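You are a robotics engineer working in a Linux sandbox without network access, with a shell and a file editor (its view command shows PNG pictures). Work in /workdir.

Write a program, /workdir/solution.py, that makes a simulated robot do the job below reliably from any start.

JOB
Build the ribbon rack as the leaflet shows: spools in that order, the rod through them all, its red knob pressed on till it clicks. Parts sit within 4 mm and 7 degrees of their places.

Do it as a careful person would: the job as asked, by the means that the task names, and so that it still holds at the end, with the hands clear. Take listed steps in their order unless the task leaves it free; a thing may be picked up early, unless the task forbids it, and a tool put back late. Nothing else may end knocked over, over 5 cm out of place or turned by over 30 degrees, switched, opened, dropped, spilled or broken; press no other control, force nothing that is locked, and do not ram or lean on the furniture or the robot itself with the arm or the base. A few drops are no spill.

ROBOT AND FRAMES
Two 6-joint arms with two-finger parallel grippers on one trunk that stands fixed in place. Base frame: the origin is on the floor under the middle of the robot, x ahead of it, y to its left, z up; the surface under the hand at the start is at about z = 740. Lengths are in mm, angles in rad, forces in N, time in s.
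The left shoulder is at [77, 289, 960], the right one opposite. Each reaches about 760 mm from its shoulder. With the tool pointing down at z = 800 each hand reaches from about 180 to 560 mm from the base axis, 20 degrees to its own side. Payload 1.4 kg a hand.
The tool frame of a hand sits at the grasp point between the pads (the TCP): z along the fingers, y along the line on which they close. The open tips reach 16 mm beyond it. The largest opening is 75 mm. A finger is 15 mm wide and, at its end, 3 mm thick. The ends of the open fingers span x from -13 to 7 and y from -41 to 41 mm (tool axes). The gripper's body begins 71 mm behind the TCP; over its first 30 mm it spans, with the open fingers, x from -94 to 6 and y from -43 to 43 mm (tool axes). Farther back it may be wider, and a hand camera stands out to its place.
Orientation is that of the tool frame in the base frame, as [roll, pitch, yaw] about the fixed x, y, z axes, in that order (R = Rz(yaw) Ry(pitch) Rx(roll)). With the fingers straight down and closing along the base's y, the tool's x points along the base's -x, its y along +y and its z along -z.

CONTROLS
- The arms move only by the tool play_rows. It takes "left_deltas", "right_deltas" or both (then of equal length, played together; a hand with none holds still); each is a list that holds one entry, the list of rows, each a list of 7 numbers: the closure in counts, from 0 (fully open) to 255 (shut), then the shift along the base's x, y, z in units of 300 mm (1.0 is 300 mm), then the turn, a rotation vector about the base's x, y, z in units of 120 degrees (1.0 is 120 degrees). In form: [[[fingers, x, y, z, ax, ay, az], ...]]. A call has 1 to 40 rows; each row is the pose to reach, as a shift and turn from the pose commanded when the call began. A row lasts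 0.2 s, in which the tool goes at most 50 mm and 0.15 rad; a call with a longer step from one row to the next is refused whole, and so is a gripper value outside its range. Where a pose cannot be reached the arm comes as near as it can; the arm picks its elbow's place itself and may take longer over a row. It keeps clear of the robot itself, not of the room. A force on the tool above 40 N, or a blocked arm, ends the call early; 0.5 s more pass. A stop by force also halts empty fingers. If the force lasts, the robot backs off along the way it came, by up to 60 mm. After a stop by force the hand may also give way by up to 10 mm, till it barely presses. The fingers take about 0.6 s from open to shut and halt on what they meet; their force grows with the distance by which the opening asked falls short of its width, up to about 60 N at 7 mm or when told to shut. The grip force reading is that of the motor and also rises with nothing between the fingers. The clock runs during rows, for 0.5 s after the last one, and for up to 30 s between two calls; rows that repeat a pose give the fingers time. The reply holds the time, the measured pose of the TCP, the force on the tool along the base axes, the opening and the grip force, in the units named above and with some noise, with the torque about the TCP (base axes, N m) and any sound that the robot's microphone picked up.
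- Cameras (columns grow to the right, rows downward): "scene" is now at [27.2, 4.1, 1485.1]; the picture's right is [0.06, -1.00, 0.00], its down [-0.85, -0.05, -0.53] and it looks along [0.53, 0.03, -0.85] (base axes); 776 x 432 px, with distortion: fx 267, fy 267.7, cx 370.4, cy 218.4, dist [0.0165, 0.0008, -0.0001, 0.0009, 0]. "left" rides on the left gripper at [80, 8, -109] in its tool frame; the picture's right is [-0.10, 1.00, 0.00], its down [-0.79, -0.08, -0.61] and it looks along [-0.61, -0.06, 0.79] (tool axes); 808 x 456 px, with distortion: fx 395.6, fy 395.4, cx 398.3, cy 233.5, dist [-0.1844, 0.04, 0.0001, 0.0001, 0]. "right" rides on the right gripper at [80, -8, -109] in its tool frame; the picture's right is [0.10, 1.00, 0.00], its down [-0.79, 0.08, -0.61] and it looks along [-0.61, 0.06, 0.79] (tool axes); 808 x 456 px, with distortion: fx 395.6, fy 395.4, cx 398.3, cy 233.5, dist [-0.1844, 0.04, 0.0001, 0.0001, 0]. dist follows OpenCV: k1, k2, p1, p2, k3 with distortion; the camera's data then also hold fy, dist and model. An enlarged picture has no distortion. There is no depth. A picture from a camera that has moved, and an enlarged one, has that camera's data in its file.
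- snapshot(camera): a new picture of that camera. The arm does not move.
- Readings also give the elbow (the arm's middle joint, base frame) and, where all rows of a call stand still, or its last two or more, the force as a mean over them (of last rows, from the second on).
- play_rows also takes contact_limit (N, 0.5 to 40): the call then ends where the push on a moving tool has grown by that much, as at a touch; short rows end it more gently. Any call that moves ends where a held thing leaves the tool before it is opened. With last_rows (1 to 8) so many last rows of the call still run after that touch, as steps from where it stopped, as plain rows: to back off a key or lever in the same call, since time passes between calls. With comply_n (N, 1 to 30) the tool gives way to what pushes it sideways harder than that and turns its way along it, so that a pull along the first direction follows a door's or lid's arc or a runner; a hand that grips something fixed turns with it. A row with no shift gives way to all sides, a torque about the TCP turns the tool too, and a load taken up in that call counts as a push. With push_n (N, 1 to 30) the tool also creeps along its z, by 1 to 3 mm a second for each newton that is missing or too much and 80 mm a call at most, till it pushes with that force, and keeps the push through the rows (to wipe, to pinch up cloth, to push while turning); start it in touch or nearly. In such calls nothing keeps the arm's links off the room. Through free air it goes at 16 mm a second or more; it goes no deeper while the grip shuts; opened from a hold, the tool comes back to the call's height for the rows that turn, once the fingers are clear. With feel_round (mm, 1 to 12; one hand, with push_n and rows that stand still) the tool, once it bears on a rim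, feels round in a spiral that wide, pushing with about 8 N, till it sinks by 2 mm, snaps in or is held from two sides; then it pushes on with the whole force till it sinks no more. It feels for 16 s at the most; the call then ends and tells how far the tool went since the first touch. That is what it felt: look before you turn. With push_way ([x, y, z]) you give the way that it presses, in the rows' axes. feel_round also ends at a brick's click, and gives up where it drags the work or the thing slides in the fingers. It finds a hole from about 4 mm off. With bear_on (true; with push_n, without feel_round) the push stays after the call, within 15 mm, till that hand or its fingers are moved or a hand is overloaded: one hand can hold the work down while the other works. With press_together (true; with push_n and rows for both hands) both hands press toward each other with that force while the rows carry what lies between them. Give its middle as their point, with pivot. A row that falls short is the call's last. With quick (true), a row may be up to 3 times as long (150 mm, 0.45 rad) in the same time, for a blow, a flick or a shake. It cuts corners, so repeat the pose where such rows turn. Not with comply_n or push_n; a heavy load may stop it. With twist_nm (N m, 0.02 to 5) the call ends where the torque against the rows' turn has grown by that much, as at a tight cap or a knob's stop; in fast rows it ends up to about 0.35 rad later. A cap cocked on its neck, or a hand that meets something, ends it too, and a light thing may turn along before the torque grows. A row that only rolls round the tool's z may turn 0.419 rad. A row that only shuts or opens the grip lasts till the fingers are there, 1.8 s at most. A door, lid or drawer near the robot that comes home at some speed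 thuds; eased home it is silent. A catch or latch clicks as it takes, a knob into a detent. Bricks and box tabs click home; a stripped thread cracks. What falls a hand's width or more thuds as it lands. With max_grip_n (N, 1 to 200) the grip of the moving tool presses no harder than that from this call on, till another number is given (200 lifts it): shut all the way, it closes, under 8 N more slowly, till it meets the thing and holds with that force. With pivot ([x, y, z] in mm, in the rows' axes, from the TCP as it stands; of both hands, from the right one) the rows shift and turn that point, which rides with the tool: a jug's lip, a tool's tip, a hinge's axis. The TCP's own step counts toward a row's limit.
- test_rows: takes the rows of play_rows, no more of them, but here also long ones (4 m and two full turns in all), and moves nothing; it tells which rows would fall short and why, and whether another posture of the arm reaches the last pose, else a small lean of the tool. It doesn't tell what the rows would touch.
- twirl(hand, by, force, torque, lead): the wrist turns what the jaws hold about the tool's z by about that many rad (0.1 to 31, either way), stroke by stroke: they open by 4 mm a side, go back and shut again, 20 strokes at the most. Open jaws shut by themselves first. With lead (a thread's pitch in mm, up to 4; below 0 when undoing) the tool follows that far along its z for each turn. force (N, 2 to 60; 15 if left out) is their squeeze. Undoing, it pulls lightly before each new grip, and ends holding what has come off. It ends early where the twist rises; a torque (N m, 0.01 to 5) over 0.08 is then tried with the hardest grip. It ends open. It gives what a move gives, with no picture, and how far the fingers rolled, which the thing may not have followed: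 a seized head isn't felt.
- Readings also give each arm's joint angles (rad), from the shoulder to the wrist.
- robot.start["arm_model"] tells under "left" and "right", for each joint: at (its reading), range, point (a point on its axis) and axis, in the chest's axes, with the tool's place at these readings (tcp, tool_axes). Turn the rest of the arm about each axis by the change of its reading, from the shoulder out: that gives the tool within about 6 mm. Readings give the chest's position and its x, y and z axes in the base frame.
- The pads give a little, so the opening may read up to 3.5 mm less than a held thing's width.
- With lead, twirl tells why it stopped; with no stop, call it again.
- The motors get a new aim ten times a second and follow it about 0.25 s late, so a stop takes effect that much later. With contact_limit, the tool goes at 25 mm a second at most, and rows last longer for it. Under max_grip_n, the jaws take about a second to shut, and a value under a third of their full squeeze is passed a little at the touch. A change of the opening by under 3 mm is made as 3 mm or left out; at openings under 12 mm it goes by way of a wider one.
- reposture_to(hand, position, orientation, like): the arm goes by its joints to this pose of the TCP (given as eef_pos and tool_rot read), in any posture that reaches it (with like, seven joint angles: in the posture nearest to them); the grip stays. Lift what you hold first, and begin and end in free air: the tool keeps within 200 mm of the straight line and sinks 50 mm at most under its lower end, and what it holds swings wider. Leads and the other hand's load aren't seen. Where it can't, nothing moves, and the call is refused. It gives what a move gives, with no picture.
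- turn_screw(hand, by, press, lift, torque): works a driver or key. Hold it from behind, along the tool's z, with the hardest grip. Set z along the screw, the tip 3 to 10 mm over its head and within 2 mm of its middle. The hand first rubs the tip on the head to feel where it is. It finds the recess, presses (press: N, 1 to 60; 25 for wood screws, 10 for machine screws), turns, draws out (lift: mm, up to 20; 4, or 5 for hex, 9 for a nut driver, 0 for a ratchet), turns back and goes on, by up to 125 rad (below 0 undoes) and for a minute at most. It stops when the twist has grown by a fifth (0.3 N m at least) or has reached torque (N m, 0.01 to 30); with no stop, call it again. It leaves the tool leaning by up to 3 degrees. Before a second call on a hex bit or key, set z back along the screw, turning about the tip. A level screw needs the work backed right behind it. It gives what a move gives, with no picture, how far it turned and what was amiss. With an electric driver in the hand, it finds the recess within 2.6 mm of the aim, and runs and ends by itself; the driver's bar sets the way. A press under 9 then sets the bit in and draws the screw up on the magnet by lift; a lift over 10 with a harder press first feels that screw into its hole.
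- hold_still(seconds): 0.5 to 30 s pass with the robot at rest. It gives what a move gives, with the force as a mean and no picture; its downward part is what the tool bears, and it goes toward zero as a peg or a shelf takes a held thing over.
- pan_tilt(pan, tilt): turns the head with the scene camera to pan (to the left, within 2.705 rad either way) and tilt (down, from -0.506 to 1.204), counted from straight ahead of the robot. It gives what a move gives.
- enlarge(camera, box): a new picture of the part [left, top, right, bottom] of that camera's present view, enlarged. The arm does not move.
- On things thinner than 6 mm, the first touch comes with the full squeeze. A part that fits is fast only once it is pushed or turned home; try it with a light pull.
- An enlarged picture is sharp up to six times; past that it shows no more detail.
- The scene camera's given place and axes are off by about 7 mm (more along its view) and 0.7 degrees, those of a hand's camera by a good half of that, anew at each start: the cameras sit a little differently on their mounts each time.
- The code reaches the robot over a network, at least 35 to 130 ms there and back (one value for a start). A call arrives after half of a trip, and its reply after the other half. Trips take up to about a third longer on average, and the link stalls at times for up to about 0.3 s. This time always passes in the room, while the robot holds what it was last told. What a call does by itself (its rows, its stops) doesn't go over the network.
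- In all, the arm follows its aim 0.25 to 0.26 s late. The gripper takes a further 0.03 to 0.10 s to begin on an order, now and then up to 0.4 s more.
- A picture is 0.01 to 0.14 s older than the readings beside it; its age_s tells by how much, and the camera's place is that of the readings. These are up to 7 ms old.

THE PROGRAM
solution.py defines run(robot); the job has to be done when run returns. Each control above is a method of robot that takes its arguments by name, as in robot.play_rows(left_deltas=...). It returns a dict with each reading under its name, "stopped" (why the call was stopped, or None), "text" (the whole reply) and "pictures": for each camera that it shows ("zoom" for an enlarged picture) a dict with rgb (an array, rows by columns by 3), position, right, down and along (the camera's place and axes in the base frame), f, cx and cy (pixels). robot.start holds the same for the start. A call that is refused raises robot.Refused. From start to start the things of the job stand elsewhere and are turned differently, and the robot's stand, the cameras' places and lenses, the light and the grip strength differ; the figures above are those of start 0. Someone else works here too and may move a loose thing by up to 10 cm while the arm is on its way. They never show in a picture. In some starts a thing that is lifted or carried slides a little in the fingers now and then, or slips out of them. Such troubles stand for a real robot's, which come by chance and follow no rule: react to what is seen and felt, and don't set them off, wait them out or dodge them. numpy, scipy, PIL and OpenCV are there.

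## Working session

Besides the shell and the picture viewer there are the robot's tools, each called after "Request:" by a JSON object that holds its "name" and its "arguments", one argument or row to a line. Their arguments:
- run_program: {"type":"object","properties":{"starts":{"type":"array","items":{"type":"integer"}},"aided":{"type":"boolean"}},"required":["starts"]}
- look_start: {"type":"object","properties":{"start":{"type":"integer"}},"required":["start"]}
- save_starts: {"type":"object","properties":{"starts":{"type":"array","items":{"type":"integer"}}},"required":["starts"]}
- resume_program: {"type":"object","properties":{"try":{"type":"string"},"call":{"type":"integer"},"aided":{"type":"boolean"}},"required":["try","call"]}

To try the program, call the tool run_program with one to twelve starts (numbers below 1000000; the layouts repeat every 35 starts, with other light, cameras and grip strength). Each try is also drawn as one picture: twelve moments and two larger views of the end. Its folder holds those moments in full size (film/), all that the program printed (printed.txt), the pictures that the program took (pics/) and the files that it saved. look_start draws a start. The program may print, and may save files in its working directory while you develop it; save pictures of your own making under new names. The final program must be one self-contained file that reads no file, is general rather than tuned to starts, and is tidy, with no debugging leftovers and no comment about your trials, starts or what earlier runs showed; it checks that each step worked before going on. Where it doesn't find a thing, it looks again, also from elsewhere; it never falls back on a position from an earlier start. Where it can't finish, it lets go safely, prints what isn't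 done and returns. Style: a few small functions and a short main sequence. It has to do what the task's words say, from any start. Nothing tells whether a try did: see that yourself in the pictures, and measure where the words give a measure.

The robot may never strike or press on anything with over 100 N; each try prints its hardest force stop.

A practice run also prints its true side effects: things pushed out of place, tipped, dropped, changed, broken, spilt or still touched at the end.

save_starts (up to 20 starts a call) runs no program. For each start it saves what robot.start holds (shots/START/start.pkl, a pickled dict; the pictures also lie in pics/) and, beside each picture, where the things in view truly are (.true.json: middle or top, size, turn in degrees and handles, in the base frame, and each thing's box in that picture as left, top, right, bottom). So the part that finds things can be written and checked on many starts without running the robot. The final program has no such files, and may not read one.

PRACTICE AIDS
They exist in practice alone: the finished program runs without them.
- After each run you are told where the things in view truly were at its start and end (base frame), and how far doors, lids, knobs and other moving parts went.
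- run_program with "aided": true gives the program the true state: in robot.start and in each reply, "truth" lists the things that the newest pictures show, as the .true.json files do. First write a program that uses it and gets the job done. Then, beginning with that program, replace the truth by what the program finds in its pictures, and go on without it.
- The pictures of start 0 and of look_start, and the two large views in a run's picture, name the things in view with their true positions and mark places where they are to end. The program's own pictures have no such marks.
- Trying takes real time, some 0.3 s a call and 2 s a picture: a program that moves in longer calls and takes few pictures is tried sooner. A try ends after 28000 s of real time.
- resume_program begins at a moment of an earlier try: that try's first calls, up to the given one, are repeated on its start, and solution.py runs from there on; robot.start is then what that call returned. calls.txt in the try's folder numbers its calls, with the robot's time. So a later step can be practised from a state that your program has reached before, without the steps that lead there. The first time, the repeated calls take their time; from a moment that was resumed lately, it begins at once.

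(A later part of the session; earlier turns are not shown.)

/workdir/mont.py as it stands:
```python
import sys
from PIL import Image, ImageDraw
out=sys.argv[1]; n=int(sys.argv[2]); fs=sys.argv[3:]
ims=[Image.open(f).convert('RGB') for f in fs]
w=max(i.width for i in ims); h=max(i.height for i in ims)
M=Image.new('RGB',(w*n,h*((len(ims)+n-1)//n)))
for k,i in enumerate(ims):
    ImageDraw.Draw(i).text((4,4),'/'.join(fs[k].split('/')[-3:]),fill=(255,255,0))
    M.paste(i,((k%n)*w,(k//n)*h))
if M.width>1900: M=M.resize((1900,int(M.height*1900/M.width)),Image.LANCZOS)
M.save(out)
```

View /workdir/runs/063_start170/film.png

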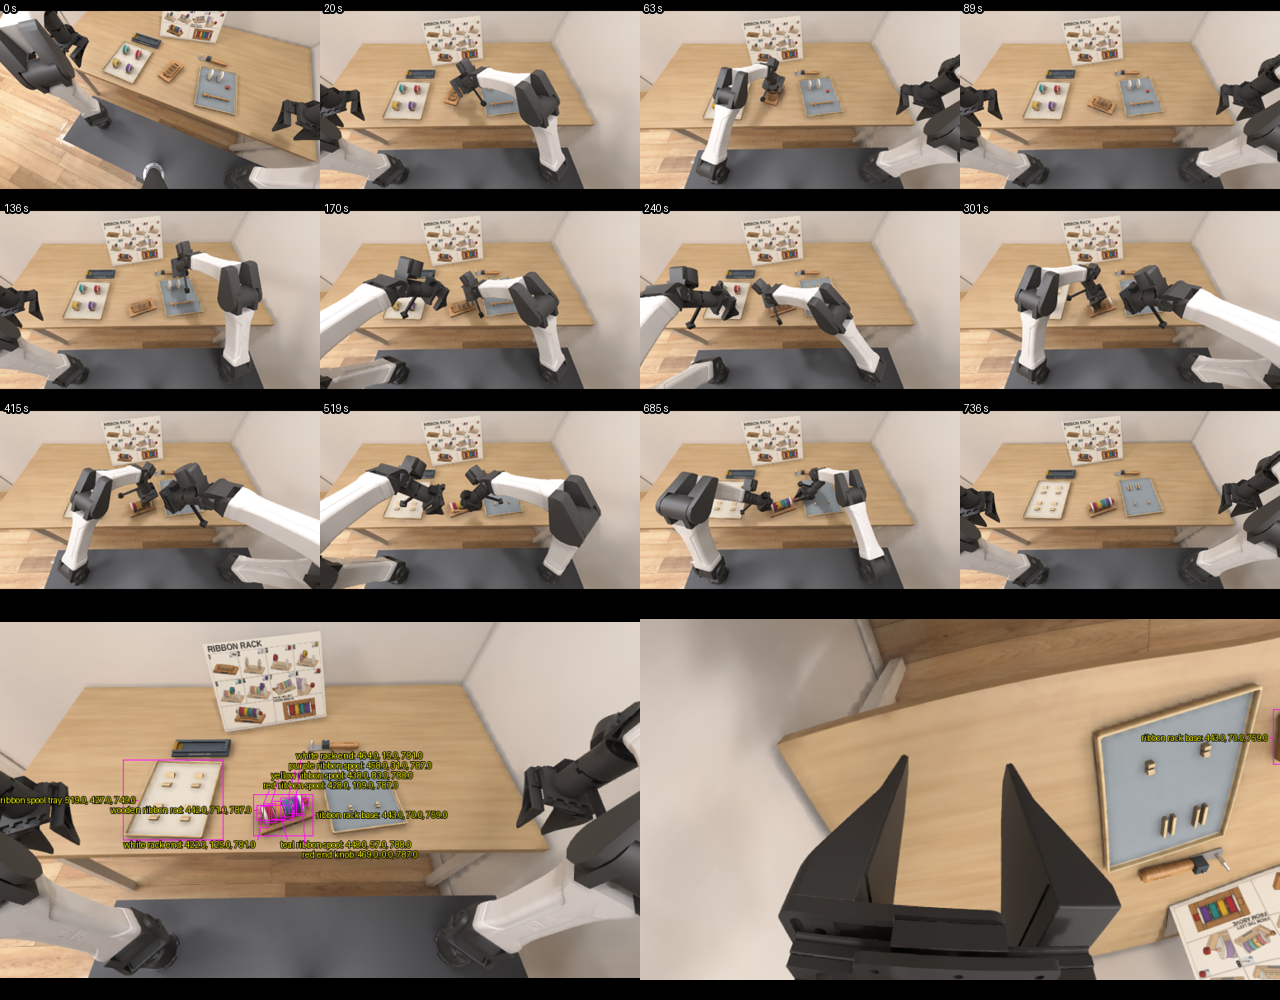

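```bash
cd /workdir && R=runs/063_start; ls ${R}174/pics/*.png | sed 's/.*\///;s/_zoom.png//' | awk '$1>105 && $1<137' | tr '\n' ' '; python3 mont.py /tmp/m.png 3 ${R}171/pics/{058,074,089}_zoom.png $(ls ${R}174/pics/1{1,2,3}*_zoom.png | awk -F/ '{n=substr($NF,1,3)+0; if (n<=136) print}' | tail -6); sed -n 48,72p ${R}171/calls.txt | tr '\n' ';'
```

```text
111 112 113 114 115 116 119 121 122 123 126 127 128 130 136 48 60.1 s play_rows;49 60.2 s enlarge;50 62.2 s play_rows;51 63.3 s hold_still;52 68.9 s play_rows;53 69.0 s enlarge;54 71.0 s play_rows;55 71.1 s enlarge;56 73.1 s play_rows;57 73.2 s enlarge;58 74.6 s play_rows;59 74.7 s enlarge;60 76.1 s play_rows;61 76.2 s enlarge;62 77.6 s play_rows;63 77.7 s enlarge;64 79.7 s play_rows;65 80.8 s hold_still;66 82.4 s play_rows;67 87.2 s play_rows;68 88.2 s play_rows;69 89.2 s play_rows;70 90.3 s hold_still;71 91.3 s play_rows;72 95.9 s play_rows;
```

View /tmp/m.png

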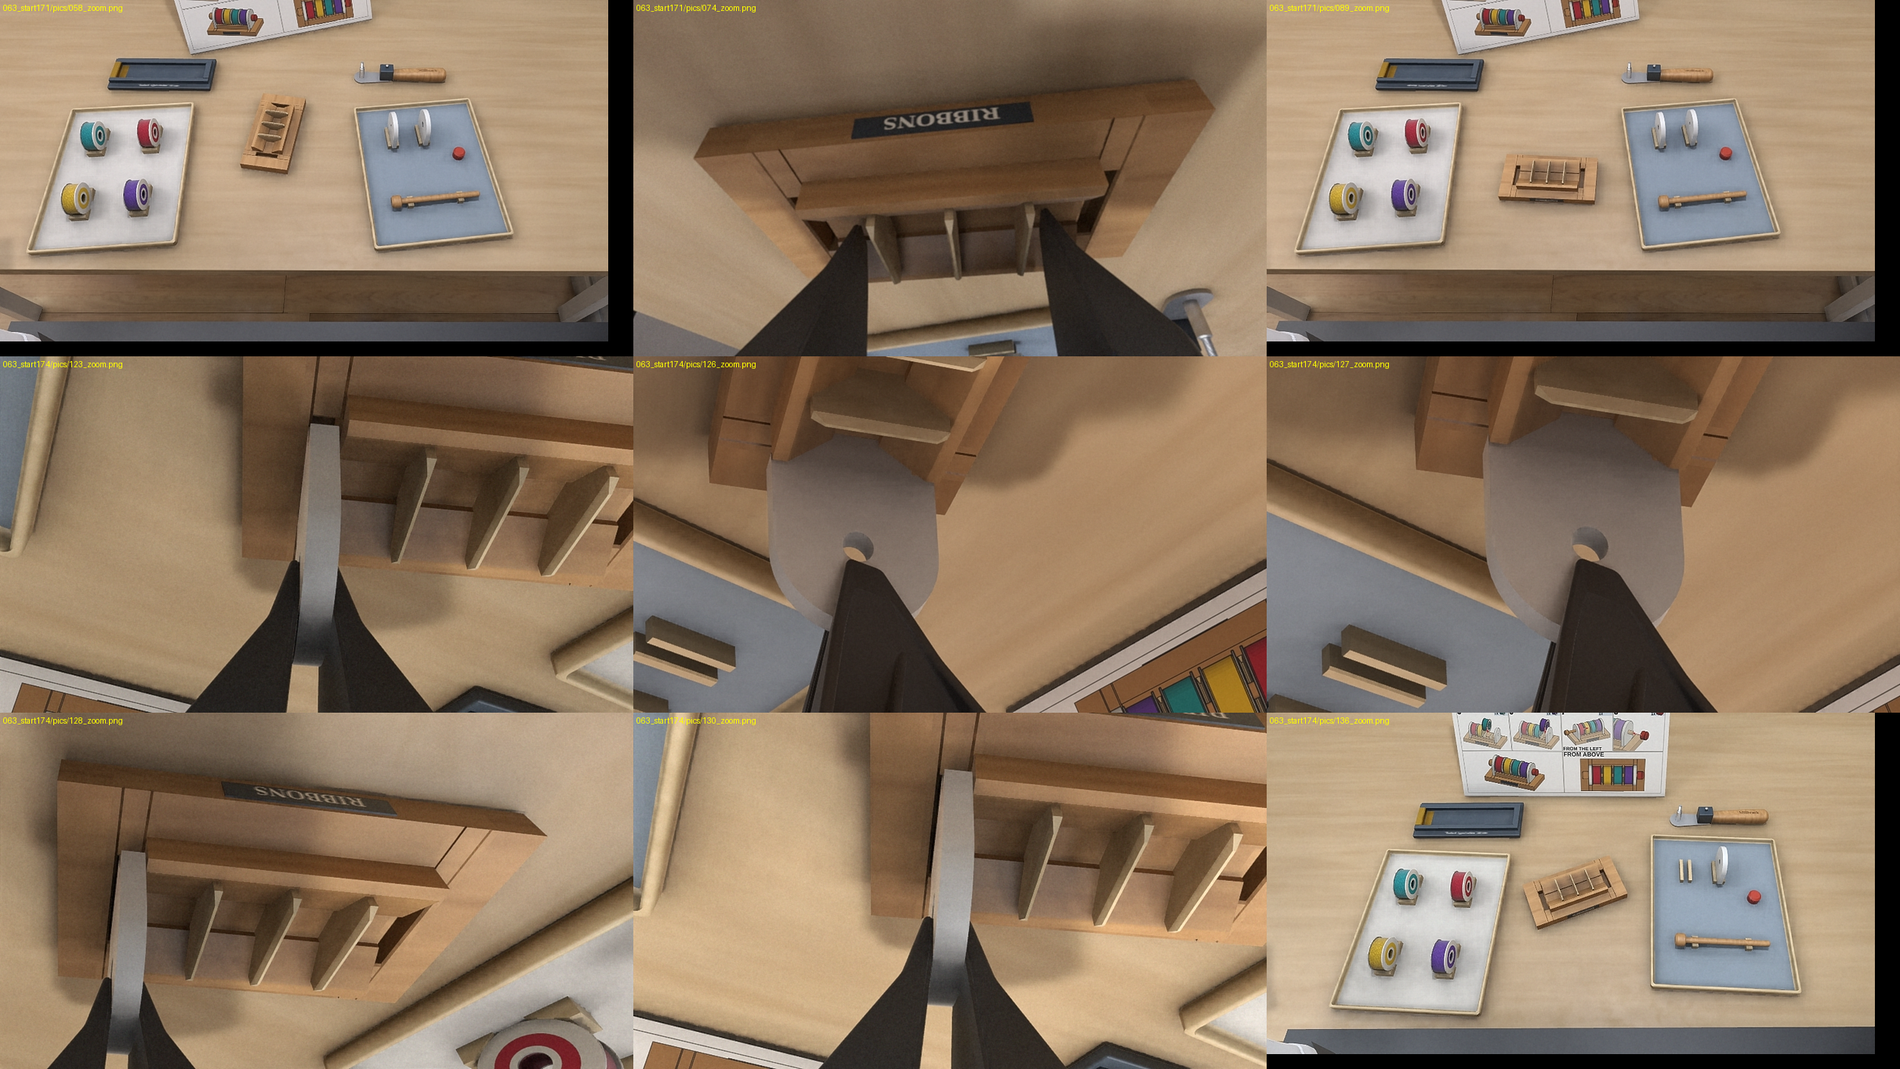

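```bash
cd /workdir && R=runs/061_start; python3 mont.py /tmp/m.png 3 ${R}141/pics/054_zoom.png ${R}146/pics/046_zoom.png ${R}151/pics/054_zoom.png ${R}141/pics/069_zoom.png ${R}146/pics/062_zoom.png ${R}151/pics/070_zoom.png; cmp solution.py runs/063_start175/solution.py && cmp solution.py runs/061_start140/solution.py && echo identical; grep -c "open(\|pickle\|truth\|imwrite\|DBG" solution.py; grep -n "^import\|^from" solution.py; cat runs/06[123]_*/printed.txt | sort | uniq -c
```

```text
identical
0
8:import copy
9:from collections import namedtuple
11:import cv2
12:import numpy as np
13:from scipy.spatial import ConvexHull
14:from scipy.spatial.transform import Rotation
      3 Trouble: the base is not where it was expected.
      1 Trouble: the base left the left hand.
      2 Trouble: the end and the base are not both to be seen.
      3 Trouble: the knob is not where it was expected.
```

View /tmp/m.png

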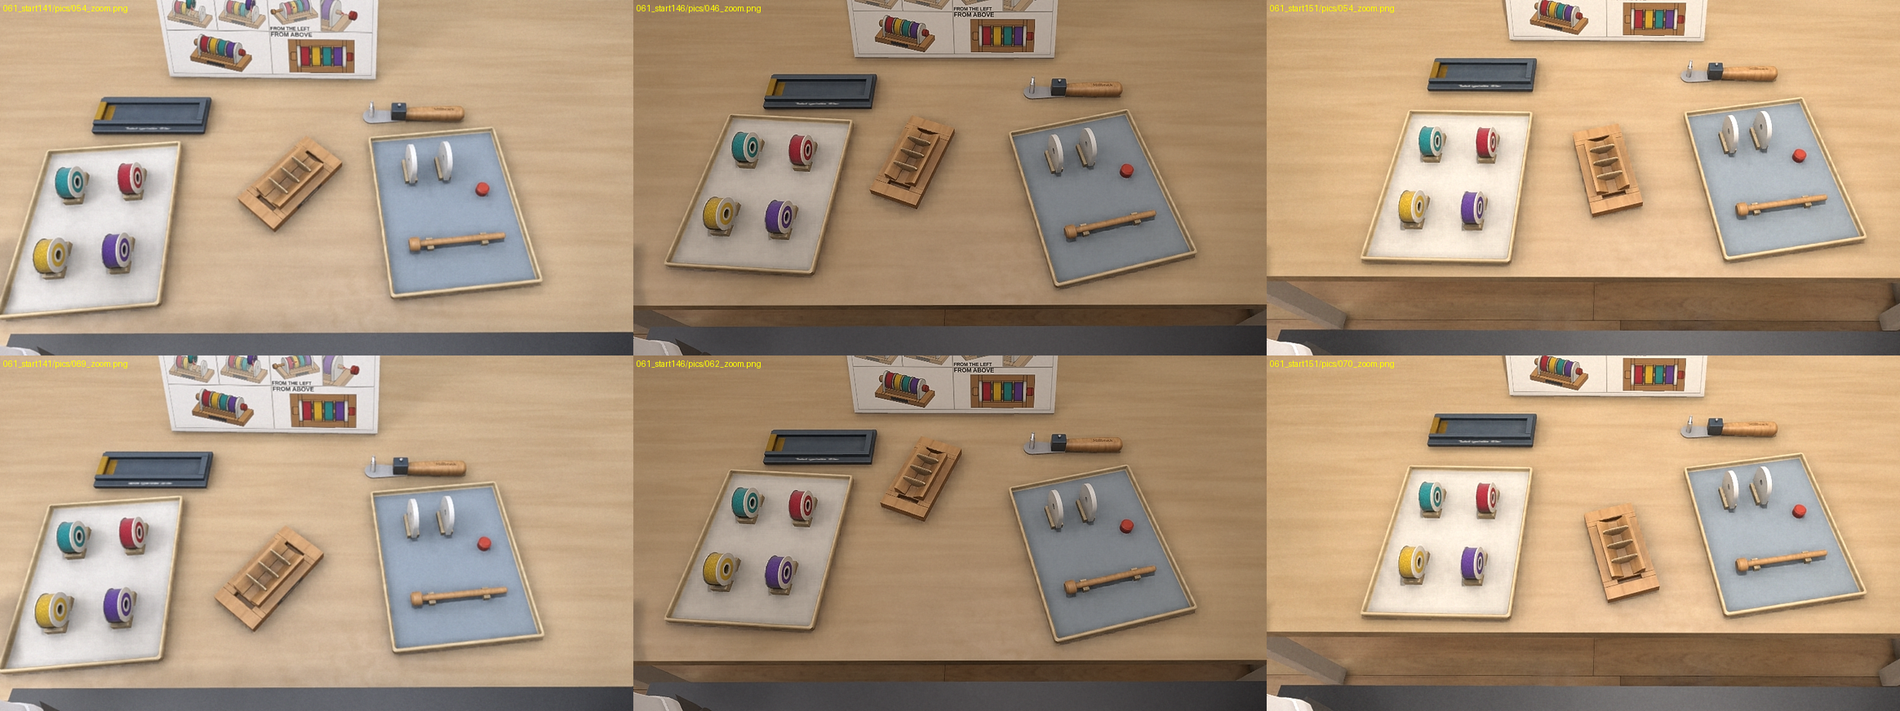

